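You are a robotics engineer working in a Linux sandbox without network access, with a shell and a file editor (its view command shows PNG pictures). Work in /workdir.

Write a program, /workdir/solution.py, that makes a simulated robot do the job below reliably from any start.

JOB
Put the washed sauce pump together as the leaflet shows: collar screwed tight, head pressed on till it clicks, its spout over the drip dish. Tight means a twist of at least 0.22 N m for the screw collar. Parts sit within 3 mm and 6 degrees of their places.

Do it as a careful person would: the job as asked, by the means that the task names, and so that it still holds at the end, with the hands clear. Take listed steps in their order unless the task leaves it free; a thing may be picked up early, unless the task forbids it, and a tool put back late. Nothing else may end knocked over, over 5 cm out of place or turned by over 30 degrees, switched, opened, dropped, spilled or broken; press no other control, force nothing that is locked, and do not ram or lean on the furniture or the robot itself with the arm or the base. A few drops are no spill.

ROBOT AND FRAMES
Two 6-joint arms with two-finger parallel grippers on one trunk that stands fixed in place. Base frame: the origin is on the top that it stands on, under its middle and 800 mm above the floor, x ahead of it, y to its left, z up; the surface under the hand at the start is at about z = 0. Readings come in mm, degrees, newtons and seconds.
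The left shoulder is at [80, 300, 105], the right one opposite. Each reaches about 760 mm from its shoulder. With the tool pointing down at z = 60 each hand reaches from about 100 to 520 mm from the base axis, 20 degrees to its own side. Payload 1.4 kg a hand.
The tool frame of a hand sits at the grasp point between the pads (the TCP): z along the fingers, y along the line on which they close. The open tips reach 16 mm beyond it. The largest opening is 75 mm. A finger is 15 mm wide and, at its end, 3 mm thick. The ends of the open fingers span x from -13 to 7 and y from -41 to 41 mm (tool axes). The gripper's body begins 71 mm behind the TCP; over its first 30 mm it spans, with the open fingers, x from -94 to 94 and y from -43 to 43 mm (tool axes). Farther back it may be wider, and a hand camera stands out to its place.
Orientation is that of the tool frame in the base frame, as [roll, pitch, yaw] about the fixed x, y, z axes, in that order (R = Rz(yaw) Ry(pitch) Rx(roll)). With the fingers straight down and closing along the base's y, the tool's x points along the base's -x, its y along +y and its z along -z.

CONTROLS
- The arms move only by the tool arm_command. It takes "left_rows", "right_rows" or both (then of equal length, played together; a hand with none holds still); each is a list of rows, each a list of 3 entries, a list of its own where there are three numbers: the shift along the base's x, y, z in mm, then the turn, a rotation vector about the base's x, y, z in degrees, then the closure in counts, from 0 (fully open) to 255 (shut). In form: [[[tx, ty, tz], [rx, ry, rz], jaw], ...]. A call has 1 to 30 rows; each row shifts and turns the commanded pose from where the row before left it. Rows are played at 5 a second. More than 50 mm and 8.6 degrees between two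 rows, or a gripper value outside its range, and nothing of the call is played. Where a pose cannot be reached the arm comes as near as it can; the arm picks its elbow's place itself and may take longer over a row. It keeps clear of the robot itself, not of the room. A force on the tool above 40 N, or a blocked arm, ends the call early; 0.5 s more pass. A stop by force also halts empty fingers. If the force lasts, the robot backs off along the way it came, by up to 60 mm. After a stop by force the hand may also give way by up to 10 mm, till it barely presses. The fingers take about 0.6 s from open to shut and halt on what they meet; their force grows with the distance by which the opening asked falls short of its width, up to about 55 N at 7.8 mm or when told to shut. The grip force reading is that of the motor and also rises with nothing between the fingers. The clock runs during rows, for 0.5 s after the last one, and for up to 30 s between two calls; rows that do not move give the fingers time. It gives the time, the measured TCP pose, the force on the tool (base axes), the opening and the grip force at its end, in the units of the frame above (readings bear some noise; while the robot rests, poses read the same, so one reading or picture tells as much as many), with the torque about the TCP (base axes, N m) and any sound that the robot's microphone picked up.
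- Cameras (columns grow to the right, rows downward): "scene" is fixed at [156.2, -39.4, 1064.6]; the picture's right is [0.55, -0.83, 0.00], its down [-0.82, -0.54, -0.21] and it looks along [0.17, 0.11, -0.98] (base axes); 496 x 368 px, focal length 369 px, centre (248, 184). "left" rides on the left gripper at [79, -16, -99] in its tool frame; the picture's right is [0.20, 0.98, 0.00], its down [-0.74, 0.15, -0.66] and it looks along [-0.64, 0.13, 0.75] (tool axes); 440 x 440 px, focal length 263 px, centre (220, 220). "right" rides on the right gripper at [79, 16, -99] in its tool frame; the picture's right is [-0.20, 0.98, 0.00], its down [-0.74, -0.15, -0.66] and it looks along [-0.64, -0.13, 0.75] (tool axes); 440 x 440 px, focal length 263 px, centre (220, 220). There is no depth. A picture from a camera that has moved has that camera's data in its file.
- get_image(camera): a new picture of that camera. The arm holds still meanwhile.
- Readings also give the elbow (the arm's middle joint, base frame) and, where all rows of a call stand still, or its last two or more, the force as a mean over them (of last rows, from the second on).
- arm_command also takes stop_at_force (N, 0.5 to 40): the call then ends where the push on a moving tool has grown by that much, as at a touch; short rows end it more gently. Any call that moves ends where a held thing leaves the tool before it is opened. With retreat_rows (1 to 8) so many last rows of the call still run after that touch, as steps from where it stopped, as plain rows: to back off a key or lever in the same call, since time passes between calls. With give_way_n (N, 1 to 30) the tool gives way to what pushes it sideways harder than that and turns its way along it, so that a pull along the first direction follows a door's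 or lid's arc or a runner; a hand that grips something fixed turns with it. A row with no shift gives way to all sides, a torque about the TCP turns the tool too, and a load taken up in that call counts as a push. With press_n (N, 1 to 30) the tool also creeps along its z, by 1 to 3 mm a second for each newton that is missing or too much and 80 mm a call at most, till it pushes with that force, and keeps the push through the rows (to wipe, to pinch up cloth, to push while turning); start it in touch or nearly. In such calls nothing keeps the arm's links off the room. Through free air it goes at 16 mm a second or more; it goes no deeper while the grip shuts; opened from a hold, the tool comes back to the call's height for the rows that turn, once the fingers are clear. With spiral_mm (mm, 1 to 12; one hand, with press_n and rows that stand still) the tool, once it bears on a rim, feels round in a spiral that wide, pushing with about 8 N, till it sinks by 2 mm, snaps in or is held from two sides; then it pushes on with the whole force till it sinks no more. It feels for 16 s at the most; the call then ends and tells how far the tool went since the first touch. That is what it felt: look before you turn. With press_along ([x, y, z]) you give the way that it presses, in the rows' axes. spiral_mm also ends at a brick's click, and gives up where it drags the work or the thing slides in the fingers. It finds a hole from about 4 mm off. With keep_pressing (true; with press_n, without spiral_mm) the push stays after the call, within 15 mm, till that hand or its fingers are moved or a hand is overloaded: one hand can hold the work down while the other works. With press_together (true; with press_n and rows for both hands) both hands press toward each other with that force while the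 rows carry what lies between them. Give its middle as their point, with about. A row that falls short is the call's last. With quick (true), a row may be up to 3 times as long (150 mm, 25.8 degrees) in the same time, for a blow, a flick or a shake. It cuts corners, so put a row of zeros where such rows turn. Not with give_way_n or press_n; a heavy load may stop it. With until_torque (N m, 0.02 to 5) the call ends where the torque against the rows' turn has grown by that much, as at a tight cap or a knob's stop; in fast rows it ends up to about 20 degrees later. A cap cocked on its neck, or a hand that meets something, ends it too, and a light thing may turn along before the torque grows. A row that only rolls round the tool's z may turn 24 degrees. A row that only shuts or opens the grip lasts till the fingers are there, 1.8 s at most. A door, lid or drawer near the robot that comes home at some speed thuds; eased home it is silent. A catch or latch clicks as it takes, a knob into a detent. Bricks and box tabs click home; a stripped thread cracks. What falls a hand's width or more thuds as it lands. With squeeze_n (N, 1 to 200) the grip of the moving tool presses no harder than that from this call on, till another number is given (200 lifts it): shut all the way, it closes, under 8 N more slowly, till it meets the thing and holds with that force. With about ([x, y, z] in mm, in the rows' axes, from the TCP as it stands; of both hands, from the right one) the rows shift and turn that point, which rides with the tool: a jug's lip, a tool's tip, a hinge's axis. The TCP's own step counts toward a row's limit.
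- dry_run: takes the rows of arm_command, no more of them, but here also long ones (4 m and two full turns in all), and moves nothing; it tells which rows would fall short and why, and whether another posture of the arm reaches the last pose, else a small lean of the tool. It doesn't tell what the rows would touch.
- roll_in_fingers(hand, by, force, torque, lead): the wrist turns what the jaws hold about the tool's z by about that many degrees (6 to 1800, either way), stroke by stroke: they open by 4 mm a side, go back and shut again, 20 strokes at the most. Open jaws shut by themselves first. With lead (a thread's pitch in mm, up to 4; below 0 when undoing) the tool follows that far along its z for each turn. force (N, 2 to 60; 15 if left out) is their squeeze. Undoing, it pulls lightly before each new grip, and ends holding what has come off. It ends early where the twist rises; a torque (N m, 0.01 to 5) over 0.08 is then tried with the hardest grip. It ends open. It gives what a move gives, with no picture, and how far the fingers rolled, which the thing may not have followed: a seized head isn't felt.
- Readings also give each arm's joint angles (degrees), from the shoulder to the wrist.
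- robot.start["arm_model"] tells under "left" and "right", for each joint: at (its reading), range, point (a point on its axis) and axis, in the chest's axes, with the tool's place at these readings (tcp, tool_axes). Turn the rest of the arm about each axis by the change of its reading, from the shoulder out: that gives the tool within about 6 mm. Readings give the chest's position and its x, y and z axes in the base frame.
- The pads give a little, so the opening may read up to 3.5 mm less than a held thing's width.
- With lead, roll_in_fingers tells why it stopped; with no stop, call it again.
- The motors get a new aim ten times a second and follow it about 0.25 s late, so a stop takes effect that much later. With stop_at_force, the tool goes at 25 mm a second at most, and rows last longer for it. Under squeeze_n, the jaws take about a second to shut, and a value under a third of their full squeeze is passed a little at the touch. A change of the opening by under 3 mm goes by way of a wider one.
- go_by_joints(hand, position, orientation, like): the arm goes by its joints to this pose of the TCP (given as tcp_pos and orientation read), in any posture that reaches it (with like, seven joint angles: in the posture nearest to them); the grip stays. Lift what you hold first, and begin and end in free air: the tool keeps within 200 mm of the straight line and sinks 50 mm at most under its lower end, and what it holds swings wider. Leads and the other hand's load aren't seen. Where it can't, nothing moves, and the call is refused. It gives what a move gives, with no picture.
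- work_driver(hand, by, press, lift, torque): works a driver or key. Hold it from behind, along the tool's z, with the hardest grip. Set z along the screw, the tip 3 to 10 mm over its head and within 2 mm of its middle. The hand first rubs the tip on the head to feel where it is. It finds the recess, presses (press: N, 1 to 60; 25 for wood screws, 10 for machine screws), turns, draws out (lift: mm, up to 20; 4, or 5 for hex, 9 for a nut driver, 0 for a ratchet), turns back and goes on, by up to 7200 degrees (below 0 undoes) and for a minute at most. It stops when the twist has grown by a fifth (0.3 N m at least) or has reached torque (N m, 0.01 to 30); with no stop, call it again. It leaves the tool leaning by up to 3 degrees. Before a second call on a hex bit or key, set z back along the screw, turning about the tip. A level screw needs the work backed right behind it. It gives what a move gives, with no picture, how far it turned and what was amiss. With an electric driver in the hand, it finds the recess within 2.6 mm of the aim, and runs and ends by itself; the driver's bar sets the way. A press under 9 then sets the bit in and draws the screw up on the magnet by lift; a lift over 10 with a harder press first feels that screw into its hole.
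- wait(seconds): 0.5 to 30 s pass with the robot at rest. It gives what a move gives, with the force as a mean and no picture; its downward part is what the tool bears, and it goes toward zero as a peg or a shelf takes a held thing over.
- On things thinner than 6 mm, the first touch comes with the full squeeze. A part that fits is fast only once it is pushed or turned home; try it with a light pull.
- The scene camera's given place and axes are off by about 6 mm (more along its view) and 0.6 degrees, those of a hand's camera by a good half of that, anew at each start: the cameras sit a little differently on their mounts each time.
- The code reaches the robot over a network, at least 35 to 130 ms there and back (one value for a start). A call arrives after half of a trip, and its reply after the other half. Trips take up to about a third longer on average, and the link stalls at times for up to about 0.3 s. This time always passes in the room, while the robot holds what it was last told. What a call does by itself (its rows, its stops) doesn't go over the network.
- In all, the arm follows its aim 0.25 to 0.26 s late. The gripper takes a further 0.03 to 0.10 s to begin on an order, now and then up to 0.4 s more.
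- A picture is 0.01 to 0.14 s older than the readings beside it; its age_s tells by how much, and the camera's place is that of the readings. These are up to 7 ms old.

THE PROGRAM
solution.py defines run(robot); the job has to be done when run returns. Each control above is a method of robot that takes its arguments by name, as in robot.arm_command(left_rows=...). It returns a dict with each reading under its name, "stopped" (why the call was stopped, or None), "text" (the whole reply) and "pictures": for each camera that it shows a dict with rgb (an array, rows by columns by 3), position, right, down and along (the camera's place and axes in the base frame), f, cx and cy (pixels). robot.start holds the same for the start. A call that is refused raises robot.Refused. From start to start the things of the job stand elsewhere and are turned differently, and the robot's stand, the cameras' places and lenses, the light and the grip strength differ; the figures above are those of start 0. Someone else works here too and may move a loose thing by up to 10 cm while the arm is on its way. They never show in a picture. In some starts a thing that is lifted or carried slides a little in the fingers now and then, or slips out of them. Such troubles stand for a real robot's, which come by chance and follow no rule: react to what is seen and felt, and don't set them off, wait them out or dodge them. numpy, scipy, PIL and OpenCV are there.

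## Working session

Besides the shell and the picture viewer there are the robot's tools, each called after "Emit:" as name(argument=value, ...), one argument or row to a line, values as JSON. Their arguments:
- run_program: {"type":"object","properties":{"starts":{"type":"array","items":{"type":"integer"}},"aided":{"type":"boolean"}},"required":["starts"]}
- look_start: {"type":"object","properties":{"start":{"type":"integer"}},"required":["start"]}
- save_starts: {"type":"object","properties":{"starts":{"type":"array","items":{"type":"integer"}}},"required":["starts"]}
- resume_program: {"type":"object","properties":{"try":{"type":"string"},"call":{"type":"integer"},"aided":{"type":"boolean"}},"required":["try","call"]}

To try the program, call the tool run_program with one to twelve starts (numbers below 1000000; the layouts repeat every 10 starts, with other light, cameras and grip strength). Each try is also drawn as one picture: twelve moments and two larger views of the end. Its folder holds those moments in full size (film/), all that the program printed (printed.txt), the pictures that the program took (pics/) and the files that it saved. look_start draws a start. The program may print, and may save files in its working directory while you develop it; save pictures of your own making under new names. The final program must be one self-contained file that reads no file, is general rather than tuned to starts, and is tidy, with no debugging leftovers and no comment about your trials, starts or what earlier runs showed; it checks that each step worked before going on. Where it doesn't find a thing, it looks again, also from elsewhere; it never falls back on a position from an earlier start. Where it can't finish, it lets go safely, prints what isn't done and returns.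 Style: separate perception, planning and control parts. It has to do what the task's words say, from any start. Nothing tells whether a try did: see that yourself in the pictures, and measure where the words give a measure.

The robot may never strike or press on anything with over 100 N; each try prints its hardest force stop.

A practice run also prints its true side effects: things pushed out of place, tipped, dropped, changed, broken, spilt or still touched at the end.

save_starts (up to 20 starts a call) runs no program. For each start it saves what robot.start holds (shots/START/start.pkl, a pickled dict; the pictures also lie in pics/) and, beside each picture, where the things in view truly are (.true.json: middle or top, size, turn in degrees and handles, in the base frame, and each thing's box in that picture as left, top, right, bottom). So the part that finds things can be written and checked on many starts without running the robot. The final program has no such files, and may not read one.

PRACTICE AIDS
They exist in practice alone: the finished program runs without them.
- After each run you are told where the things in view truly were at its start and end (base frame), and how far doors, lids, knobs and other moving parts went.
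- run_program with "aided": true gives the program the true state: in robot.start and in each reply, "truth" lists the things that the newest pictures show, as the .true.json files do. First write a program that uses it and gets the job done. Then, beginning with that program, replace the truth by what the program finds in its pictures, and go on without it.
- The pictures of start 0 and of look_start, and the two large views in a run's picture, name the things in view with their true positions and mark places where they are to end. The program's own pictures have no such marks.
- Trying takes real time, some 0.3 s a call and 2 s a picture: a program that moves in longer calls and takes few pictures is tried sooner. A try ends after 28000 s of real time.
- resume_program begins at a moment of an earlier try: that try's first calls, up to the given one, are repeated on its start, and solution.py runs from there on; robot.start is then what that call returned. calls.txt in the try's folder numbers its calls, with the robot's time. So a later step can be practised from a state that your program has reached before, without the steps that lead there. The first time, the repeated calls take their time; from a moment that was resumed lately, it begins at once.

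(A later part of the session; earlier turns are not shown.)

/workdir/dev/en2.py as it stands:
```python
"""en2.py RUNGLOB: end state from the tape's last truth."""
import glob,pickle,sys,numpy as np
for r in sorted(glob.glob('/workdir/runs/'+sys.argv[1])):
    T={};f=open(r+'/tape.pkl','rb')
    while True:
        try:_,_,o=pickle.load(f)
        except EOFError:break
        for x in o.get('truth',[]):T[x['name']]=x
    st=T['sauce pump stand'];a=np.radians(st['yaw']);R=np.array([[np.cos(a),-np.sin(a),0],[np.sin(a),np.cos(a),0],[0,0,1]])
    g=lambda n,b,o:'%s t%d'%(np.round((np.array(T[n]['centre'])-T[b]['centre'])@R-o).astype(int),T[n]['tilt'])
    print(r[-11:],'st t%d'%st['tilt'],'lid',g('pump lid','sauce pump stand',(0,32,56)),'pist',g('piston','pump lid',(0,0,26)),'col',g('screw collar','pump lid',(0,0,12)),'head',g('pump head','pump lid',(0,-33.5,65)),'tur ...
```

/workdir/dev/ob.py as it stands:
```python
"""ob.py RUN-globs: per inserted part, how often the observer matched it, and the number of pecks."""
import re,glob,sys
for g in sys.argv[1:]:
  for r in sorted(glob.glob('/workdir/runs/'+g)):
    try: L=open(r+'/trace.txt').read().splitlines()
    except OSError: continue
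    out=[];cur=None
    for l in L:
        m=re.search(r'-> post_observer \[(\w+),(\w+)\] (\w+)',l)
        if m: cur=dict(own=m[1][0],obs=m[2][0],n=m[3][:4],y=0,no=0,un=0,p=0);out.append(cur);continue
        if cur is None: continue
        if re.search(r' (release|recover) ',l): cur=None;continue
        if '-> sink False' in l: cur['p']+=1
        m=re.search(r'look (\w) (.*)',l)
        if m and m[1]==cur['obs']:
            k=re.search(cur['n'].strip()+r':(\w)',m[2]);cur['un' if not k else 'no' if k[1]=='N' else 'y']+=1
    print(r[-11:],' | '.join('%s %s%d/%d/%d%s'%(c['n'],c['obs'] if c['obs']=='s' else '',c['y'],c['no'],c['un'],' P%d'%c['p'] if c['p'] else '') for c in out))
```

Emit:
run_program(
  starts=[90,91,92,93,94,95,96,97,98,99],
  aided=true,
)

```text
start 90: the program ran to its end; ended at 794 s after 358 calls; force stops 0; side effects: none; picture: runs/028_start90/film.png
truly, at the start (base frame, mm): sauce pump stand middle [314.0, -145.0, 97.0], turned -97.0 degrees; pump lid middle [509.0, 227.0, 68.0], turned 60.0 degrees; pump barrel middle [524.0, -59.0, 63.0], turned -173.0 degrees; return spring middle [398.0, 302.0, 68.0], turned -128.0 degrees; piston middle [470.0, -85.0, 86.0], turned -155.0 degrees; drip dish middle [284.0, 197.0, 64.0], turned 83.0 degrees; screw collar middle [283.0, 19.0, 63.0], turned 178.0 degrees; pump head middle [370.0, 205.0, 80.0], turned 0.0 degrees; bun bottom middle [421.0, -317.0, 28.0]; dial middle [340.0, 400.0, 96.0], turned to 0.0 degrees (shut 0.0, open 355.0); bun bottom middle [318.0, -318.0, 28.0]; kitchen timer middle [340.0, 400.0, 65.0], turned -65.0 degrees; pump drying board middle [392.0, 140.0, 66.0], turned -90.0 degrees; tomato slice middle [445.0, -430.0, 22.0]; tongs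 middle [557.0, 389.0, 63.0], turned -2.0 degrees; tomato slice middle [310.0, -444.0, 22.0]
truly, at the end (base frame, mm): sauce pump stand middle [313.0, -144.0, 97.0], turned -98.0 degrees; pump lid middle [344.0, -151.0, 152.0], turned 82.0 degrees; piston middle [342.0, -152.0, 179.0], turned 164.0 degrees; drip dish middle [262.0, -137.0, 65.0], turned 82.0 degrees; screw collar middle [344.0, -152.0, 165.0], turned -173.0 degrees; pump head middle [310.0, -150.0, 217.0], turned -97.0 degrees; tomato slice middle [310.0, -444.0, 22.0]; bun bottom middle [318.0, -318.0, 28.0]; bamboo board middle [376.0, -480.0, 10.0], turned -85.0 degrees; lettuce leaf middle [337.0, -546.0, 21.0], its own corners [[312.0, -495.0, 19.0], [286.0, -579.0, 21.0], [377.0, -574.0, 27.0], [376.0, -499.0, 23.0]], 100% lying open; lettuce leaf middle [338.0, -551.0, 25.0], its own corners [[297.0, -515.0, 23.0], [289.0, -568.0, 23.0], [372.0, -599.0, 38.0], [371.0, -513.0, 26.0]], 100% lying open; bun bottom middle [421.0, -317.0, 28.0]; tomato slice middle [445.0, -430.0, 22.0]; kitchen timer middle [340.0, 400.0, 65.0], turned -65.0 degrees; bun top middle [341.0, -663.0, 31.0]; pump drying board middle [392.0, 140.0, 66.0], turned -90.0 degrees
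truly, parts that move: dial turns from 0 (shut) to 355 (open) degrees: 0 at the start, 0 to 0 on the way, 0 at the end

start 91: the program ran to its end; ended at 764 s after 357 calls; force stops 0; side effects: none; picture: runs/028_start91/film.png
truly, at the start (base frame, mm): sauce pump stand middle [233.0, -108.0, 96.0], turned 24.0 degrees; pump lid middle [403.0, 266.0, 69.0], turned 68.0 degrees; pump barrel middle [366.0, -30.0, 92.0], turned -47.0 degrees; return spring middle [255.0, 365.0, 68.0], turned 106.0 degrees; piston middle [427.0, 24.0, 86.0], turned -86.0 degrees; drip dish middle [202.0, 252.0, 64.0], turned -89.0 degrees; screw collar middle [179.0, 85.0, 64.0], turned 17.0 degrees; pump head middle [270.0, 257.0, 80.0], turned 1.0 degrees; bun bottom middle [321.0, -267.0, 28.0]; tomato slice middle [345.0, -380.0, 22.0]; pump drying board middle [293.0, 193.0, 66.0], turned -89.0 degrees; tongs middle [457.0, 439.0, 63.0], turned -2.0 degrees; bun bottom middle [218.0, -268.0, 28.0]; part-fried beef patty middle [597.0, -278.0, 68.0]; bamboo board middle [276.0, -430.0, 10.0], turned -85.0 degrees; drip tray middle [526.0, -451.0, 23.0], slid to 0.0 (shut 0.0, open 85.0)
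truly, at the end (base frame, mm): sauce pump stand middle [230.0, -113.0, 96.0], turned 20.0 degrees; pump lid middle [220.0, -86.0, 153.0], turned 20.0 degrees; drip dish middle [249.0, -160.0, 62.0], turned 20.0 degrees; screw collar middle [220.0, -86.0, 165.0], turned 80.0 degrees; pump head middle [233.0, -123.0, 214.0], turned 21.0 degrees; tomato slice middle [210.0, -394.0, 22.0]; bamboo board middle [276.0, -430.0, 10.0], turned -85.0 degrees; tomato slice middle [345.0, -380.0, 22.0]; lettuce leaf middle [238.0, -501.0, 25.0], its own corners [[197.0, -465.0, 23.0], [189.0, -518.0, 23.0], [272.0, -549.0, 38.0], [271.0, -463.0, 26.0]], 100% lying open; lettuce leaf middle [237.0, -496.0, 21.0], its own corners [[212.0, -445.0, 19.0], [186.0, -529.0, 21.0], [277.0, -524.0, 27.0], [276.0, -449.0, 23.0]], 100% lying open; bun bottom middle [218.0, -268.0, 28.0]; bun bottom middle [321.0, -267.0, 28.0]; dial middle [240.0, 450.0, 96.0], turned to 0.0 degrees (shut 0.0, open 355.0); bun top middle [241.0, -613.0, 31.0]; pump drying board middle [293.0, 193.0, 66.0], turned -90.0 degrees; kitchen timer middle [240.0, 450.0, 65.0], turned -65.0 degrees
truly, parts that move: drip tray slides from 0 (shut) to 85 (open) mm: 0 at the start, 0 to 0 on the way, 0 at the end; dial turns from 0 (shut) to 355 (open) degrees: 0 at the start, 0 to 0 on the way, 0 at the end

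start 92: the program ran to its end; ended at 737 s after 342 calls; force stops 0; side effects: none; picture: runs/028_start92/film.png
truly, at the start (base frame, mm): sauce pump stand middle [340.0, -124.0, 98.0], turned -128.0 degrees; pump lid middle [410.0, 195.0, 69.0], turned -90.0 degrees; pump barrel middle [517.0, 109.0, 92.0], turned -21.0 degrees; valve ball middle [371.0, 75.0, 61.0], turned 41.0 degrees; return spring middle [321.0, 75.0, 74.0], turned -168.0 degrees; piston middle [460.0, 85.0, 92.0], turned -33.0 degrees; drip dish middle [244.0, 276.0, 63.0], turned 100.0 degrees; screw collar middle [228.0, 66.0, 64.0], turned 145.0 degrees; pump head middle [320.0, 205.0, 80.0], turned 0.0 degrees; bun bottom middle [371.0, -317.0, 28.0]; tongs middle [507.0, 389.0, 63.0], turned -2.0 degrees; dial middle [290.0, 400.0, 96.0], turned to 0.0 degrees (shut 0.0, open 355.0); kitchen timer middle [290.0, 400.0, 65.0], turned -65.0 degrees; bun bottom middle [268.0, -318.0, 28.0]; tomato slice middle [395.0, -430.0, 22.0]; pump drying board middle [342.0, 140.0, 66.0], turned -90.0 degrees
truly, at the end (base frame, mm): sauce pump stand middle [340.0, -125.0, 98.0], turned -128.0 degrees; pump lid middle [365.0, -147.0, 153.0], turned -129.0 degrees; piston middle [365.0, -150.0, 180.0], turned -13.0 degrees; drip dish middle [299.0, -91.0, 68.0], turned 53.0 degrees; screw collar middle [365.0, -148.0, 165.0], turned 136.0 degrees; pump head middle [339.0, -131.0, 218.0], turned -128.0 degrees; bun bottom middle [268.0, -318.0, 28.0]; bun bottom middle [371.0, -317.0, 28.0]; bamboo board middle [326.0, -480.0, 10.0], turned -85.0 degrees; dial middle [290.0, 400.0, 96.0], turned to 0.0 degrees (shut 0.0, open 355.0); tomato slice middle [395.0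, -430.0, 22.0]; lettuce leaf middle [287.0, -546.0, 21.0], its own corners [[262.0, -495.0, 19.0], [236.0, -579.0, 21.0], [327.0, -574.0, 27.0], [326.0, -499.0, 23.0]], 100% lying open; lettuce leaf middle [288.0, -551.0, 25.0], its own corners [[247.0, -515.0, 23.0], [239.0, -568.0, 23.0], [322.0, -599.0, 38.0], [321.0, -513.0, 26.0]], 100% lying open; kitchen timer middle [290.0, 400.0, 65.0], turned -65.0 degrees; bun top middle [291.0, -663.0, 31.0]; pump drying board middle [342.0, 140.0, 66.0], turned -90.0 degrees
truly, parts that move: dial turns from 0 (shut) to 355 (open) degrees: 0 at the start, 0 to 0 on the way, 0 at the end; drip tray slides from 0 (shut) to 85 (open) mm: 0 at the start, 0 to 0 on the way, 0 at the end

start 93: the program ran to its end; ended at 751 s after 352 calls; force stops 0; side effects: none; picture: runs/028_start93/film.png
truly, at the start (base frame, mm): sauce pump stand middle [355.0, -119.0, 98.0], turned -25.0 degrees; pump lid middle [456.0, 228.0, 68.0], turned -107.0 degrees; pump barrel middle [433.0, 106.0, 98.0], turned 75.0 degrees; valve ball middle [269.0, 38.0, 61.0], turned 54.0 degrees; return spring middle [269.0, 78.0, 74.0], turned 25.0 degrees; piston middle [494.0, -11.0, 86.0], turned -76.0 degrees; drip dish middle [269.0, 268.0, 64.0], turned 73.0 degrees; screw collar middle [365.0, 118.0, 64.0], turned -2.0 degrees; pump head middle [329.0, 222.0, 80.0], turned -6.0 degrees; bun bottom middle [371.0, -317.0, 28.0]; tongs middle [507.0, 389.0, 63.0], turned -2.0 degrees; dial middle [290.0, 400.0, 96.0], turned to 0.0 degrees (shut 0.0, open 355.0); kitchen timer middle [290.0, 400.0, 65.0], turned -65.0 degrees; bun bottom middle [268.0, -318.0, 28.0]; pump drying board middle [344.0, 155.0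, 66.0], turned -96.0 degrees; tomato slice middle [395.0, -430.0, 22.0]
truly, at the end (base frame, mm): sauce pump stand middle [355.0, -119.0, 98.0], turned -25.0 degrees; pump lid middle [368.0, -91.0, 154.0], turned 155.0 degrees; piston middle [368.0, -91.0, 180.0], turned -81.0 degrees; drip dish middle [333.0, -166.0, 66.0], turned -25.0 degrees; screw collar middle [368.0, -91.0, 166.0], turned 19.0 degrees; pump head middle [354.0, -121.0, 218.0], turned -25.0 degrees; tomato slice middle [260.0, -444.0, 22.0]; bun bottom middle [371.0, -317.0, 28.0]; bamboo board middle [326.0, -480.0, 10.0], turned -85.0 degrees; tomato slice middle [395.0, -430.0, 22.0]; lettuce leaf middle [287.0, -546.0, 21.0], its own corners [[262.0, -495.0, 19.0], [236.0, -579.0, 21.0], [327.0, -574.0, 27.0], [326.0, -499.0, 23.0]], 100% lying open; lettuce leaf middle [288.0, -551.0, 25.0], its own corners [[247.0, -515.0, 23.0], [239.0, -568.0, 23.0], [322.0, -599.0, 38.0], [321.0, -513.0, 26.0]], 100% lying open; dial middle [290.0, 400.0, 96.0], turned to 0.0 degrees (shut 0.0, open 355.0); kitchen timer middle [290.0, 400.0, 65.0], turned -65.0 degrees; bun top middle [291.0, -663.0, 31.0]; pump drying board middle [344.0, 155.0, 66.0], turned -96.0 degrees
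truly, parts that move: dial turns from 0 (shut) to 355 (open) degrees: 0 at the start, 0 to 0 on the way, 0 at the end; drip tray slides from 0 (shut) to 85 (open) mm: 0 at the start, 0 to 0 on the way, 0 at the end

start 94: the program ran to its end; ended at 812 s after 364 calls; force stops 0; side effects: none; picture: runs/028_start94/film.png
truly, at the start (base frame, mm): sauce pump stand middle [313.0, -106.0, 98.0], turned 174.0 degrees; pump lid middle [453.0, 203.0, 69.0], turned -92.0 degrees; pump barrel middle [551.0, -20.0, 92.0], turned -71.0 degrees; valve ball middle [378.0, 217.0, 61.0], turned -59.0 degrees; return spring middle [337.0, 128.0, 74.0], turned 172.0 degrees; piston middle [572.0, 33.0, 86.0], turned 144.0 degrees; drip dish middle [266.0, 186.0, 64.0], turned -99.0 degrees; screw collar middle [282.0, 55.0, 64.0], turned 126.0 degrees; pump head middle [312.0, 297.0, 62.0], turned -78.0 degrees; bun bottom middle [421.0, -317.0, 28.0]; dial middle [340.0, 400.0, 96.0], turned to 0.0 degrees (shut 0.0, open 355.0); bun bottom middle [318.0, -318.0, 28.0]; kitchen timer middle [340.0, 400.0, 65.0], turned -65.0 degrees; pump drying board middle [383.0, 150.0, 66.0], turned -92.0 degrees; tomato slice middle [445.0, -430.0, 22.0]; tongs middle [557.0, 389.0, 63.0], turned -2.0 degrees
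truly, at the end (base frame, mm): sauce pump stand middle [313.0, -106.0, 98.0], turned 174.0 degrees; pump lid middle [312.0, -139.0, 153.0], turned 174.0 degrees; piston middle [313.0, -139.0, 180.0], turned 81.0 degrees; drip dish middle [318.0, -56.0, 67.0], turned 174.0 degrees; screw collar middle [312.0, -139.0, 166.0], turned 40.0 degrees; pump head middle [317.0, -107.0, 218.0], turned 174.0 degrees; tomato slice middle [310.0, -444.0, 22.0]; bun bottom middle [318.0, -318.0, 28.0]; bamboo board middle [376.0, -480.0, 10.0], turned -85.0 degrees; lettuce leaf middle [337.0, -546.0, 21.0], its own corners [[312.0, -495.0, 19.0], [286.0, -579.0, 21.0], [377.0, -574.0, 27.0], [376.0, -499.0, 23.0]], 100% lying open; dial middle [340.0, 400.0, 96.0], turned to 0.0 degrees (shut 0.0, open 355.0); lettuce leaf middle [338.0, -551.0, 25.0], its own corners [[297.0, -515.0, 23.0], [289.0, -568.0, 23.0], [372.0, -599.0, 38.0], [371.0, -513.0, 26.0]], 100% lying open; bun bottom middle [421.0, -317.0, 28.0]; tomato slice middle [445.0, -430.0, 22.0]; kitchen timer middle [340.0, 400.0, 65.0], turned -65.0 degrees; bun top middle [341.0, -663.0, 31.0]
truly, parts that move: dial turns from 0 (shut) to 355 (open) degrees: 0 at the start, 0 to 0 on the way, 0 at the end

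start 95: the program ran to its end; ended at 788 s after 352 calls; force stops 0; side effects: none; picture: runs/028_start95/film.png
truly, at the start (base frame, mm): sauce pump stand middle [325.0, -211.0, 96.0], turned -27.0 degrees; pump lid middle [410.0, 145.0, 69.0], turned -90.0 degrees; pump barrel middle [496.0, -133.0, 92.0], turned -111.0 degrees; valve ball middle [263.0, -67.0, 55.0], turned 144.0 degrees; return spring middle [354.0, 255.0, 68.0], turned 176.0 degrees; piston middle [509.0, -68.0, 86.0], turned 45.0 degrees; drip dish middle [271.0, 264.0, 58.0], turned 4.0 degrees; screw collar middle [232.0, 60.0, 64.0], turned -91.0 degrees; pump head middle [283.0, 149.0, 68.0], turned 100.0 degrees; bun bottom middle [371.0, -367.0, 28.0]; dial middle [290.0, 350.0, 96.0], turned to 0.0 degrees (shut 0.0, open 355.0); tongs middle [507.0, 339.0, 63.0], turned -2.0 degrees; kitchen timer middle [290.0, 350.0, 65.0], turned -65.0 degrees; bun bottom middle [268.0, -368.0, 28.0]; tomato slice middle [395.0, -480.0, 22.0]; pump drying board middle [342.0, 90.0, 66.0], turned -90.0 degrees
truly, at the end (base frame, mm): sauce pump stand middle [324.0, -208.0, 97.0], turned -28.0 degrees; pump lid middle [338.0, -181.0, 153.0], turned 151.0 degrees; piston middle [337.0, -182.0, 180.0], turned 67.0 degrees; drip dish middle [300.0, -251.0, 64.0], turned -28.0 degrees; screw collar middle [338.0, -181.0, 165.0], turned 170.0 degrees; pump head middle [322.0, -212.0, 217.0], turned -28.0 degrees; bun bottom middle [268.0, -368.0, 28.0]; tomato slice middle [260.0, -494.0, 22.0]; bun bottom middle [371.0, -367.0, 28.0]; dial middle [290.0, 350.0, 96.0], turned to 0.0 degrees (shut 0.0, open 355.0); tomato slice middle [395.0, -480.0, 22.0]; bamboo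 board middle [326.0, -530.0, 10.0], turned -85.0 degrees; kitchen timer middle [290.0, 350.0, 65.0], turned -65.0 degrees; lettuce leaf middle [287.0, -596.0, 21.0], its own corners [[262.0, -545.0, 19.0], [236.0, -629.0, 21.0], [327.0, -624.0, 27.0], [326.0, -549.0, 23.0]], 100% lying open; lettuce leaf middle [288.0, -601.0, 25.0], its own corners [[247.0, -565.0, 23.0], [239.0, -618.0, 23.0], [322.0, -649.0, 38.0], [321.0, -563.0, 26.0]], 100% lying open; tongs middle [507.0, 339.0, 63.0], turned -2.0 degrees
truly, parts that move: dial turns from 0 (shut) to 355 (open) degrees: 0 at the start, 0 to 0 on the way, 0 at the end

start 96: the program ran to its end; ended at 806 s after 380 calls; force stops 0; side effects: none; picture: runs/028_start96/film.png
truly, at the start (base frame, mm): sauce pump stand middle [252.0, -130.0, 98.0], turned -90.0 degrees; pump lid middle [360.0, 145.0, 69.0], turned -90.0 degrees; pump barrel middle [437.0, -91.0, 92.0], turned 108.0 degrees; return spring middle [184.0, 97.0, 74.0], turned -106.0 degrees; piston middle [475.0, 17.0, 86.0], turned 68.0 degrees; drip dish middle [199.0, 231.0, 62.0], turned -12.0 degrees; screw collar middle [204.0, 15.0, 64.0], turned -90.0 degrees; pump head middle [270.0, 155.0, 80.0], turned 0.0 degrees; tongs middle [457.0, 339.0, 63.0], turned -2.0 degrees; bun bottom middle [321.0, -367.0, 28.0]; bun bottom middle [218.0, -368.0, 28.0]; tomato slice middle [345.0, -480.0, 22.0]; part-fried beef patty middle [597.0, -378.0, 68.0]; pump drying board middle [292.0, 90.0, 66.0], turned -90.0 degrees; bamboo board middle [276.0, -530.0, 10.0], turned -85.0 degrees; tomato slice middle [210.0, -494.0, 22.0]
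truly, at the end (base frame, mm): sauce pump stand middle [252.0, -130.0, 98.0], turned -90.0 degrees; pump lid middle [284.0, -131.0, 154.0], turned -90.0 degrees; piston middle [284.0, -131.0, 180.0], turned 57.0 degrees; drip dish middle [201.0, -129.0, 66.0], turned 90.0 degrees; screw collar middle [284.0, -131.0, 166.0], turned -93.0 degrees; pump head middle [251.0, -131.0, 218.0], turned -90.0 degrees; bun bottom middle [218.0, -368.0, 28.0]; bun bottom middle [321.0, -367.0, 28.0]; tomato slice middle [210.0, -494.0, 22.0]; tomato slice middle [345.0, -480.0, 22.0]; dial middle [240.0, 350.0, 96.0], turned to 0.0 degrees (shut 0.0, open 355.0); bamboo board middle [276.0, -530.0, 10.0], turned -85.0 degrees; kitchen timer middle [240.0, 350.0, 65.0], turned -65.0 degrees; lettuce leaf middle [237.0, -596.0, 21.0], its own corners [[212.0, -545.0, 19.0], [186.0, -629.0, 21.0], [277.0, -624.0, 27.0], [276.0, -549.0, 23.0]], 100% lying open; lettuce leaf middle [238.0, -601.0, 25.0], its own corners [[197.0, -565.0, 23.0], [189.0, -618.0, 23.0], [272.0, -649.0, 38.0], [271.0, -563.0, 26.0]], 100% lying open; tongs middle [457.0, 339.0, 63.0], turned -2.0 degrees
truly, parts that move: drip tray slides from 0 (shut) to 85 (open) mm: 0 at the start, 0 to 0 on the way, 0 at the end; dial turns from 0 (shut) to 355 (open) degrees: 0 at the start, 0 to 0 on the way, 0 at the end

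start 97: the program ran to its end; ended at 831 s after 382 calls; force stops 0; side effects: none; picture: runs/028_start97/film.png
truly, at the start (base frame, mm): sauce pump stand middle [340.0, -168.0, 98.0], turned -142.0 degrees; pump lid middle [408.0, 141.0, 69.0], turned -90.0 degrees; pump barrel middle [461.0, -13.0, 98.0], turned 67.0 degrees; return spring middle [226.0, -19.0, 74.0], turned 152.0 degrees; piston middle [523.0, 143.0, 86.0], turned 1.0 degrees; drip dish middle [244.0, 232.0, 61.0], turned 8.0 degrees; screw collar middle [241.0, 106.0, 64.0], turned 162.0 degrees; pump head middle [318.0, 151.0, 80.0], turned 0.0 degrees; bun bottom middle [371.0, -367.0, 28.0]; dial middle [290.0, 350.0, 96.0], turned to 0.0 degrees (shut 0.0, open 355.0); tongs middle [507.0, 339.0, 63.0], turned -2.0 degrees; kitchen timer middle [290.0, 350.0, 65.0], turned -65.0 degrees; bun bottom middle [268.0, -368.0, 28.0]; tomato slice middle [395.0, -480.0, 22.0]; pump drying board middle [340.0, 86.0, 66.0], turned -90.0 degrees; bamboo board middle [326.0, -530.0, 10.0], turned -85.0 degrees
truly, at the end (base frame, mm): sauce pump stand middle [340.0, -168.0, 98.0], turned -142.0 degrees; pump lid middle [358.0, -196.0, 153.0], turned -142.0 degrees; piston middle [358.0, -198.0, 180.0], turned -50.0 degrees; drip dish middle [307.0, -127.0, 68.0], turned 39.0 degrees; screw collar middle [358.0, -197.0, 165.0], turned -167.0 degrees; pump head middle [337.0, -174.0, 218.0], turned -142.0 degrees; bun bottom middle [268.0, -368.0, 28.0]; tomato slice middle [260.0, -494.0, 22.0]; dial middle [290.0, 350.0, 96.0], turned to 0.0 degrees (shut 0.0, open 355.0); bun bottom middle [371.0, -367.0, 28.0]; tomato slice middle [395.0, -480.0, 22.0]; kitchen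 timer middle [290.0, 350.0, 65.0], turned -65.0 degrees; bamboo board middle [326.0, -530.0, 10.0], turned -85.0 degrees; lettuce leaf middle [287.0, -596.0, 21.0], its own corners [[262.0, -545.0, 19.0], [236.0, -629.0, 21.0], [327.0, -624.0, 27.0], [326.0, -549.0, 23.0]], 100% lying open; lettuce leaf middle [288.0, -601.0, 25.0], its own corners [[247.0, -565.0, 23.0], [239.0, -618.0, 23.0], [322.0, -649.0, 38.0], [321.0, -563.0, 26.0]], 100% lying open; tongs middle [507.0, 339.0, 63.0], turned -2.0 degrees
truly, parts that move: dial turns from 0 (shut) to 355 (open) degrees: 0 at the start, 0 to 0 on the way, 0 at the end; drip tray slides from 0 (shut) to 85 (open) mm: 0 at the start, 0 to 0 on the way, 0 at the end

start 98: the program ran to its end; ended at 766 s after 357 calls; force stops 0; side effects: none; picture: runs/028_start98/film.png
truly, at the start (base frame, mm): sauce pump stand middle [255.0, -137.0, 98.0], turned -88.0 degrees; pump lid middle [377.0, 163.0, 69.0], turned -151.0 degrees; pump barrel middle [438.0, -104.0, 92.0], turned 124.0 degrees; valve ball middle [194.0, -44.0, 55.0], turned -140.0 degrees; return spring middle [265.0, 278.0, 68.0], turned 178.0 degrees; piston middle [458.0, -32.0, 86.0], turned 66.0 degrees; drip dish middle [202.0, 150.0, 64.0], turned -90.0 degrees; screw collar middle [194.0, 254.0, 58.0], turned 56.0 degrees; pump head middle [270.0, 155.0, 80.0], turned 0.0 degrees; tongs middle [457.0, 339.0, 63.0], turned -2.0 degrees; bun bottom middle [321.0, -367.0, 28.0]; dial middle [240.0, 350.0, 96.0], turned to 0.0 degrees (shut 0.0, open 355.0); kitchen timer middle [240.0, 350.0, 65.0], turned -65.0 degrees; tomato slice middle [345.0, -480.0, 22.0]; bun bottom middle [218.0, -368.0, 28.0];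 part-fried beef patty middle [597.0, -378.0, 68.0]
truly, at the end (base frame, mm): sauce pump stand middle [255.0, -137.0, 98.0], turned -88.0 degrees; pump lid middle [287.0, -137.0, 154.0], turned 91.0 degrees; piston middle [287.0, -138.0, 180.0], turned 39.0 degrees; drip dish middle [204.0, -139.0, 66.0], turned -88.0 degrees; screw collar middle [287.0, -137.0, 166.0], turned -43.0 degrees; pump head middle [254.0, -139.0, 217.0], turned -88.0 degrees; bun bottom middle [218.0, -368.0, 28.0]; bun bottom middle [321.0, -367.0, 28.0]; dial middle [240.0, 350.0, 96.0], turned to 0.0 degrees (shut 0.0, open 355.0); tomato slice middle [210.0, -494.0, 22.0]; tomato slice middle [345.0, -480.0, 22.0]; bamboo board middle [276.0, -530.0, 10.0], turned -85.0 degrees; kitchen timer middle [240.0, 350.0, 65.0], turned -65.0 degrees; lettuce leaf middle [237.0, -596.0, 21.0], its own corners [[212.0, -545.0, 19.0], [186.0, -629.0, 21.0], [277.0, -624.0, 27.0], [276.0, -549.0, 23.0]], 100% lying open; lettuce leaf middle [238.0, -601.0, 25.0], its own corners [[197.0, -565.0, 23.0], [189.0, -618.0, 23.0], [272.0, -649.0, 38.0], [271.0, -563.0, 26.0]], 100% lying open; tongs middle [457.0, 339.0, 63.0], turned -2.0 degrees
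truly, parts that move: dial turns from 0 (shut) to 355 (open) degrees: 0 at the start, 0 to 0 on the way, 0 at the end; drip tray slides from 0 (shut) to 85 (open) mm: 0 at the start, 0 to 0 on the way, 0 at the end

start 99: the program ran to its end; ended at 785 s after 363 calls; force stops 0; side effects: none; picture: runs/028_start99/film.png
truly, at the start (base frame, mm): sauce pump stand middle [232.0, -123.0, 98.0], turned -94.0 degrees; pump lid middle [360.0, 145.0, 69.0], turned -90.0 degrees; pump barrel middle [416.0, -14.0, 98.0], turned 42.0 degrees; return spring middle [256.0, 67.0, 74.0], turned 153.0 degrees; piston middle [342.0, 43.0, 92.0], turned 129.0 degrees; drip dish middle [205.0, 188.0, 64.0], turned -91.0 degrees; screw collar middle [171.0, 13.0, 64.0], turned -48.0 degrees; pump head middle [270.0, 155.0, 80.0], turned 0.0 degrees; tongs middle [457.0, 339.0, 63.0], turned -2.0 degrees; bun bottom middle [321.0, -367.0, 28.0]; dial middle [240.0, 350.0, 96.0], turned to 0.0 degrees (shut 0.0, open 355.0); kitchen timer middle [240.0, 350.0, 65.0], turned -65.0 degrees; tomato slice middle [345.0, -480.0, 22.0]; bun bottom middle [218.0, -368.0, 28.0]; part-fried beef patty middle [597.0, -378.0, 68.0]; pump drying board middle [292.0, 90.0, 66.0], turned -90.0 degrees
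truly, at the end (base frame, mm): sauce pump stand middle [232.0, -123.0, 98.0], turned -94.0 degrees; pump lid middle [263.0, -125.0, 154.0], turned -95.0 degrees; piston middle [263.0, -126.0, 180.0], turned 81.0 degrees; drip dish middle [181.0, -118.0, 66.0], turned 87.0 degrees; screw collar middle [263.0, -125.0, 166.0], turned -7.0 degrees; pump head middle [230.0, -123.0, 218.0], turned -95.0 degrees; bun bottom middle [218.0, -368.0, 28.0]; bun bottom middle [321.0, -367.0, 28.0]; tomato slice middle [210.0, -494.0, 22.0]; dial middle [240.0, 350.0, 96.0], turned to 0.0 degrees (shut 0.0, open 355.0); tomato slice middle [345.0, -480.0, 22.0]; bamboo board middle [276.0, -530.0, 10.0], turned -85.0 degrees; kitchen timer middle [240.0, 350.0, 65.0], turned -65.0 degrees; lettuce leaf middle [237.0, -596.0, 21.0], its own corners [[212.0, -545.0, 19.0], [186.0, -629.0, 21.0], [277.0, -624.0, 27.0], [276.0, -549.0, 23.0]], 100% lying open; lettuce leaf middle [238.0, -601.0, 25.0], its own corners [[197.0, -565.0, 23.0], [189.0, -618.0, 23.0], [272.0, -649.0, 38.0], [271.0, -563.0, 26.0]], 100% lying open; tongs middle [457.0, 339.0, 63.0], turned -2.0 degrees
truly, parts that move: dial turns from 0 (shut) to 355 (open) degrees: 0 at the start, 0 to 0 on the way, 0 at the end; drip tray slides from 0 (shut) to 85 (open) mm: 0 at the start, 0 to 0 on the way, 0 at the end
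```

```bash
cd /workdir/dev && python3 en2.py '028*' ; grep -H "!!" ../runs/028*/trace.txt | cut -c12-170; cat ../runs/028*/printed.txt | grep -v "^ *[0-9]" | head; python3 ob.py '028*' | cut -c1-220
```

```text
028_start90 st t2 lid [ 3  0 -1] t2 pist [ 1 -2  1] t2 col [1 0 1] t2 head [4 0 0] t5 turn 1.0
028_start91 st t2 lid [ 0 -3  1] t2 pist [ 0 -3  1] t4 col [0 0 0] t2 head [ 0 -6 -4] t4 turn 1.0
028_start92 st t3 lid [ 2  1 -1] t3 pist [2 2 1] t3 col [1 1 0] t3 head [3 3 0] t4 turn 0.0
028_start93 st t0 lid [ 0 -1  0] t0 pist [0 0 0] t0 col [0 0 0] t0 head [ 0  0 -1] t2 turn 0.0
028_start94 st t2 lid [-2  1 -1] t2 pist [-1  0  1] t2 col [0 0 1] t2 head [-2  1  0] t3 turn 0.0
028_start95 st t1 lid [ 0 -2  0] t1 pist [ 0 -1  1] t1 col [0 0 0] t1 head [ 0 -1 -1] t2 turn 0.0
028_start96 st t0 lid [1 0 0] t0 pist [0 0 0] t0 col [0 0 0] t0 head [ 0  0 -1] t2 turn 0.0
028_start97 st t2 lid [ 3  1 -1] t2 pist [1 2 1] t2 col [1 1 0] t2 head [3 3 0] t4 turn 0.0
028_start98 st t0 lid [1 0 0] t0 pist [1 0 0] t0 col [0 0 0] t0 head [ 1  0 -2] t1 turn 0.0
028_start99 st t0 lid [ 0 -1  0] t0 pist [1 0 0] t0 col [0 0 0] t0 head [ 0  0 -1] t2 turn -1.0
_start90/trace.txt: 52  150     !! NoWay the right camera has no view of that
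_start91/trace.txt:221  470     !! NoWay the right camera has no view of that
_start94/trace.txt:198  437   !! Lost the piston is not where it was
_start94/trace.txt:198  437  !! Lost the piston is not where it was
_start94/trace.txt:209  470   !! Lost the collar is not where it was
_start94/trace.txt:209  470  !! Lost the collar is not where it was
_start97/trace.txt: 45  121   !! Lost the dish is not where it was
_start97/trace.txt: 45  121  !! Lost the dish is not where it was
_start98/trace.txt: 51  150     !! NoWay the right camera has no view of that
_start98/trace.txt:137  310    !! Trouble the ball is held up above its place
_start98/trace.txt:137  310   !! Trouble the ball is held up above its place
_start98/trace.txt:137  310  !! Trouble the ball is held up above its place
_start98/trace.txt:171  373     !! Trouble the spring is held up above its place
_start98/trace.txt:171  373    !! Trouble the spring is held up above its place
_start98/trace.txt:171  373   !! Trouble the spring is held up above its place
_start98/trace.txt:171  373  !! Trouble the spring is held up above its place
_start99/trace.txt:151  346     !! NoWay the right camera has no view of that
_start99/trace.txt:226  492     !! NoWay the right camera has no view of that
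028_start90 dish s0/0/3 | lid 2/1/0 | barr 0/1/2 | ball 0/0/3 | spri 1/1/1 | pist 1/2/0 | coll 2/1/0 | head 4/1/0 P1
028_start91 dish 1/1/1 | lid 3/0/0 | barr 2/0/1 | ball 0/0/3 | spri 0/2/1 | pist 1/1/1 | coll s0/0/3 | head 3/0/0
028_start92 dish 0/3/0 | lid 3/0/0 | barr 2/0/1 | ball 0/0/3 | spri 0/2/1 | pist 2/1/0 | coll 3/0/0 | head 3/0/0
028_start93 dish 3/0/0 | lid 3/0/0 | barr 2/0/1 | ball 0/0/3 | spri 1/1/1 | pist 2/0/1 | coll 3/0/0 P1 | head 3/0/0
028_start94 dish 0/3/0 | lid 3/0/0 | barr 0/1/2 | ball 0/0/3 | spri 0/2/1 | pist 1/2/0 | coll 1/2/0 P1 | head 3/0/0
028_start95 dish 0/3/0 | lid 3/0/0 | barr 2/1/0 | ball 0/0/3 | spri 0/2/1 | pist 1/2/0 | coll 3/0/0 | head 2/1/0
028_start96 dish 2/1/0 | lid 3/0/0 | barr 1/1/1 | ball 0/0/3 | spri 1/3/1 P1 | pist 2/0/1 | coll 2/1/0 | head 5/0/0 P1
028_start97 dish 1/2/0 | lid 3/0/0 | barr 1/1/1 | ball 0/0/3 | spri 1/3/1 P1 | pist 2/1/0 | coll 2/1/0 P1 | head 2/1/0
028_start98 dish s0/0/3 | lid 3/0/0 | barr 0/3/0 | ball 0/0/2 | ball 0/0/3 | spri 0/2/0 | spri 0/2/1 | pist 0/3/0 | coll 3/0/0 | head 4/0/0
028_start99 dish 2/1/0 | lid 3/0/0 | barr 2/1/0 | ball s0/0/3 | spri 0/2/1 | pist 2/1/0 | coll s0/0/3 | head 3/0/0
```

```bash
cd /workdir/dev && cat en2.py; sed -n '/ insert head/,$p' ../runs/028_start91/trace.txt | cut -c1-200 | head -90
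```

```text
"""en2.py RUNGLOB: end state from the tape's last truth."""
import glob,pickle,sys,numpy as np
for r in sorted(glob.glob('/workdir/runs/'+sys.argv[1])):
    T={};f=open(r+'/tape.pkl','rb')
    while True:
        try:_,_,o=pickle.load(f)
        except EOFError:break
        for x in o.get('truth',[]):T[x['name']]=x
    st=T['sauce pump stand'];a=np.radians(st['yaw']);R=np.array([[np.cos(a),-np.sin(a),0],[np.sin(a),np.cos(a),0],[0,0,1]])
    g=lambda n,b,o:'%s t%d'%(np.round((np.array(T[n]['centre'])-T[b]['centre'])@R-o).astype(int),T[n]['tilt'])
    print(r[-11:],'st t%d'%st['tilt'],'lid',g('pump lid','sauce pump stand',(0,32,56)),'pist',g('piston','pump lid',(0,0,26)),'col',g('screw collar','pump lid',(0,0,12)),'head',g('pump head','pump lid',(0,-33.5,65)),'turn',(T['pump head']['yaw']-st['yaw']+180)%360-180)
327  694  insert head
327  694   bring head stand (0.0 32.0 152.0)(0.0 0.0)0 13 0 1
328  703    . r 25 at (216.7 -95.0 261.3) lag (2.2 0.9 0.5) (-0.2 0.0 -0.5) F (-0.5 0.3 0.1) T (0.01 -0.02 -0.03) gap 37.5 57.5   
328  703   -> bring None head@(2.6 -0.5 32.2)(-0.3 0.1)-1 
328  703   post_observer head@(2.6 -0.5 32.2)(-0.3 0.1)-1 13 0
328  703    plan_view left head . . .
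329  707    . l 15 at (205.0 -6.8 287.4) lag (0.3 -0.1 3.5) (-0.4 -0.1 0.3) F (0.8 1.4 0.3) T (0.02 0.00 0.00) gap 74.1 0.0   
329  707   -> post_observer [right,left] head@(2.6 -0.5 32.1)(-0.3 0.2)-1 
330  707   look r boar:0.81/192 lid:0.92/36 head:0.75/107 pist:0.83/36 coll:0.77/61
331  707   look l lid:0.85/34 head:0.64/44 pist:NO coll:0.69/64
331  707   enter head@(2.1 -0.6 31.6)(-0.2 0.0)-1 13 0 [right,left]
331  707    align head@(2.1 -0.6 31.6)(-0.2 0.0)-1 20.00 [right,left]
332  710     . r 11 at (214.1 -95.0 248.2) lag (-0.2 -0.3 -1.1) (-0.2 0.3 -0.5) F (0.6 0.3 1.3) T (-0.01 0.04 -0.02) gap 37.5 58.0   
333  710     look r boar:0.79/183 lid:0.91/45 head:0.79/107 pist:0.81/37 coll:0.86/80
334  710     UPSET head (0.9 -0.0 -0.6) (0.1 2.2 -0.1)
334  710     look l lid:0.88/32 head:0.77/44~(0.9 -0.2 -0.9 2.5) pist:NO coll:0.69/64
335  714     . r 11 at (215.1 -95.0 248.3) lag (0.7 -0.3 -0.9) (-0.1 -0.0 0.0) F (-0.3 0.2 -0.9) T (0.01 0.00 0.00) gap 37.5 57.4   
336  716     . r 11 at (214.6 -94.7 250.5) lag (0.2 -0.0 1.3) (0.1 -0.3 -0.0) F (1.2 -0.5 0.3) T (0.01 -0.04 0.04) gap 37.5 57.9   
336  716    -> align None head@(0.3 -0.0 21.3)(-0.0 -0.3)0 
336  716    sink head@(0.3 -0.0 21.3)(-0.0 -0.3)0 5 9
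337  719     . r 11 at (214.4 -94.0 237.4) lag (0.1 -0.1 3.2) (0.5 -0.3 0.2) F (-1.1 0.3 0.9) T (-0.03 0.01 -0.05) gap 37.5 58.2   
337  719    -> sink True head@(0.3 0.3 8.2)(0.3 -0.5)0 
337  719   -> enter None head@(0.3 0.3 8.2)(0.3 -0.5)0 
337  719   press_head head@(0.3 0.3 8.2)(0.3 -0.5)0 [right,left]
338  722    . r 10 at (212.2 -94.5 233.8) lag (6.2 7.5 16.9) (3.2 -3.5 0.8) F (0.3 -0.4 3.0) T (0.08 -0.01 0.02) gap 37.5 58.1   
338  722    bear (-0.04 0.24 -4.99) => (-0.30 0.40 -3.00) (-0.06 -0.00 -0.02)
339  724    . r 10 at (213.2 -96.0 229.0) lag (17.9 20.6 37.1) (8.2 -8.3 1.9) F (-1.9 0.8 7.2) T (0.07 -0.08 -0.05) gap 37.5 57.9   
339  724    bear (-0.09 0.48 -9.99) => (1.90 -0.80 -7.20) (-0.01 0.10 0.06)
340  727    . r 10 at (211.4 -97.8 223.1) lag (32.6 33.2 51.5) (12.6 -13.1 2.4) F (0.4 1.0 11.7) T (0.13 -0.14 0.00) gap 37.5 57.6   snap
340  727    bear (-0.12 0.67 -13.98) => (-0.40 -1.00 -11.70) (-0.04 0.11 -0.00)
341  730    . r 13 at (213.1 -95.4 228.8) lag (1.8 2.3 5.7) (1.3 -1.1 0.4) F (1.0 -1.0 1.1) T (0.03 -0.03 0.01) gap 37.5 57.4   
342  730    look r boar:0.82/150 stan:NO lid:0.83/54 head:0.82/107~(-0.7 0.3 0.8 2.2) pist:NO coll:0.73/94
343  730    look l lid:0.94/32 head:0.68/44 coll:0.69/67
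343  730   -> press_head None head@(-0.8 -0.5 -0.4)(1.6 0.2)0 
343  730   straighten head@(-0.8 -0.5 -0.4)(1.6 0.2)0 [right,left]
343  730   -> straighten None head@(-0.9 0.0 0.6)(1.6 0.2)0 
343  730   release head@(-0.9 0.0 0.6)(1.6 0.2)0
344  733    . r 6 at (211.5 -97.8 224.9) lag (0.0 0.1 1.8) (0.5 -0.3 0.1) F (1.0 0.8 0.6) T (0.00 0.01 -0.01) gap 61.7 0.1   
345  736    . r 14 at (208.3 -125.0 245.8) lag (0.3 0.4 -0.4) (-0.3 0.2 -0.1) F (-0.1 0.8 -0.5) T (0.00 0.03 0.01) gap 61.7 0.1   
345  736   -> release None head 
346  736   look r boar:0.77/166 stan:0.76/33 lid:0.97/60 head:0.73/114~(0.7 -0.8 -0.2 1.4) pist:NO coll:0.79/95
347  736   look l lid:0.88/34 head:0.84/68 coll:0.74/69
347  736  -> insert None head 
347  736   truth stand [230.0, -113.0, 96.0] 20.0 2 belief off (-5.4 0.2 0.9) rel (224.1 -110.4 47.0)(2.7 0.6)21
347  736   truth lid [220.0, -86.0, 153.0] 20.0 2 belief off (-6.3 0.7 0.5) rel (0.2 32.1 90.6)(-0.3 -0.1)-0
347  736   truth barrel [220.0, -82.0, 126.0] -51.0 2 belief off (-6.5 -3.0 0.9) rel (-0.5 -0.6 -56.1)(0.3 0.3)-30
347  736   truth spring [220.0, -80.0, 123.0] -30.0 2
347  736   truth piston [221.0, -89.0, 180.0] -105.0 4 belief off (-7.0 2.2 0.9) rel (0.1 0.3 60.5)(-0.4 -0.8)-0
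347  736   truth dish [249.0, -160.0, 62.0] 20.0 2 belief off (-4.3 -0.8 -1.2) rel (1.1 -53.8 6.4)(-0.8 -0.0)179
347  736   truth collar [220.0, -86.0, 165.0] 80.0 2 belief off (-6.2 0.3 1.0) rel (0.1 0.0 17.0)(-0.4 0.2)50
347  736   truth head [233.0, -123.0, 214.0] 21.0 4 belief off (-6.1 1.3 0.1) rel (-0.6 30.7 152.6)(2.8 0.4)0
347  736   truth board [293.0, 193.0, 66.0] -90.0 0 belief off (-12.0 1.8 -0.3) rel (281.0 194.8 47.7)(-0.0 -0.0)-88
347  736   truth ball [220.0, -81.0, 93.0] 140.0 6
347  736 aim_spout
347  736  fit head
347  736    truth stand [230.0, -113.0, 96.0] 20.0 2 belief off (-5.4 0.2 0.9) rel (224.1 -110.4 47.0)(2.7 0.6)21
347  736    truth lid [220.0, -86.0, 153.0] 20.0 2 belief off (-6.3 0.7 0.5) rel (0.2 32.1 90.6)(-0.3 -0.1)-0
347  736    truth barrel [220.0, -82.0, 126.0] -51.0 2 belief off (-6.5 -3.0 0.9) rel (-0.5 -0.6 -56.1)(0.3 0.3)-30
347  736    truth spring [220.0, -80.0, 123.0] -30.0 2
347  736    truth piston [221.0, -89.0, 180.0] -105.0 4 belief off (-7.0 2.2 0.9) rel (0.1 0.3 60.5)(-0.4 -0.8)-0
347  736    truth dish [249.0, -160.0, 62.0] 20.0 2 belief off (-4.3 -0.8 -1.2) rel (1.1 -53.8 6.4)(-0.8 -0.0)179
347  736    truth collar [220.0, -86.0, 165.0] 80.0 2 belief off (-6.2 0.3 1.0) rel (0.1 0.0 17.0)(-0.4 0.2)50
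347  736    truth head [233.0, -123.0, 214.0] 21.0 4 belief off (-6.1 1.3 0.1) rel (-0.6 30.7 152.6)(2.8 0.4)0
347  736    truth board [293.0, 193.0, 66.0] -90.0 0 belief off (-12.0 1.8 -0.3) rel (281.0 194.8 47.7)(-0.0 -0.0)-88
347  736    truth ball [220.0, -81.0, 93.0] 140.0 6
347  736  inspect head . 1.00 2
348  740   . l 15 at (262.5 304.2 370.7) lag (0.9 -1.6 0.4) (0.0 -0.1 -0.0) F (0.2 -1.7 -1.3) T (-0.01 -0.01 0.02) gap 74.1 0.0   
348  740   plan_view right head . .
349  744   . r 14 at (237.4 -110.9 274.0) lag (-0.3 -0.1 -1.2) (0.0 -0.1 0.6) F (-0.3 -1.1 -1.3) T (-0.01 -0.02 0.04) gap 74.6 0.0   
350  744   look r boar:0.71/114 lid:0.94/32 head:0.72/119 coll:0.89/19
351  748   . r 13 at (253.8 -400.3 287.5) lag (1.5 -0.5 -2.8) (-0.1 0.0 0.3) F (0.9 0.9 0.6) T (0.00 -0.02 -0.08) gap 74.6 0.2   
351  748   plan_view left head . .
352  752   . l 21 at (234.9 -137.4 270.5) lag (0.6 -0.6 3.3) (-0.2 -0.2 0.3) F (-0.3 0.5 0.3) T (-0.02 -0.04 -0.03) gap 74.1 0.0   
353  752   look l lid:0.87/15 head:NO
354  757   . l 21 at (260.8 303.7 371.9) lag (-0.7 -2.3 1.8) (-0.2 -0.1 -0.2) F (0.8 -2.7 2.0) T (0.01 0.06 0.05) gap 74.1 0.1   
354  757   plan_view right head . .
355  761   . r 14 at (256.2 -137.9 274.1) lag (-0.3 -1.2 -1.1) (-0.2 0.4 -0.1) F (0.3 -0.3 -1.5) T (0.01 0.00 -0.03) gap 74.6 0.0   
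356  761   look r boar:0.73/168 lid:0.62/29 head:0.88/113 pist:NO coll:0.87/82
356  761  -> inspect True 
356  761 finish
357  764  . r 14 at (254.0 -398.8 291.0) lag (2.0 1.1 0.8) (-0.4 -0.1 0.9) F (0.8 0.0 -0.2) T (-0.02 0.01 -0.01) gap 74.6 0.1   
357  764   truth stand [230.0, -113.0, 96.0] 20.0 2 belief off (-5.4 -0.0 0.9) rel (224.1 -110.7 47.0)(2.7 0.6)21
357  764   truth lid [220.0, -86.0, 153.0] 20.0 2 belief off (-6.3 0.5 0.5) rel (0.2 32.1 90.6)(-0.3 -0.1)-0
357  764   truth barrel [220.0, -82.0, 126.0] -51.0 2 belief off (-6.4 -3.2 0.9) rel (-0.5 -0.6 -56.1)(0.3 0.3)-30
357  764   truth spring [220.0, -80.0, 123.0] -30.0 2
357  764   truth piston [221.0, -89.0, 180.0] -105.0 4 belief off (-7.0 1.9 0.9) rel (0.1 0.3 60.5)(-0.3 -0.8)-0
357  764   truth dish [249.0, -160.0, 62.0] 20.0 2 belief off (-4.4 -1.1 -1.2) rel (1.1 -53.8 6.4)(-0.8 -0.0)179
357  764   truth collar [220.0, -86.0, 165.0] 80.0 2 belief off (-6.1 0.0 1.0) rel (0.0 -0.0 17.0)(-0.4 0.3)50
357  764   truth head [233.0, -123.0, 214.0] 21.0 4 belief off (-5.9 1.0 -0.1) rel (-0.4 30.6 152.7)(3.2 0.1)1
357  764   truth board [293.0, 193.0, 66.0] -90.0 0 belief off (-12.0 1.8 -0.3) rel (281.0 194.8 47.7)(-0.0 -0.0)-88
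```

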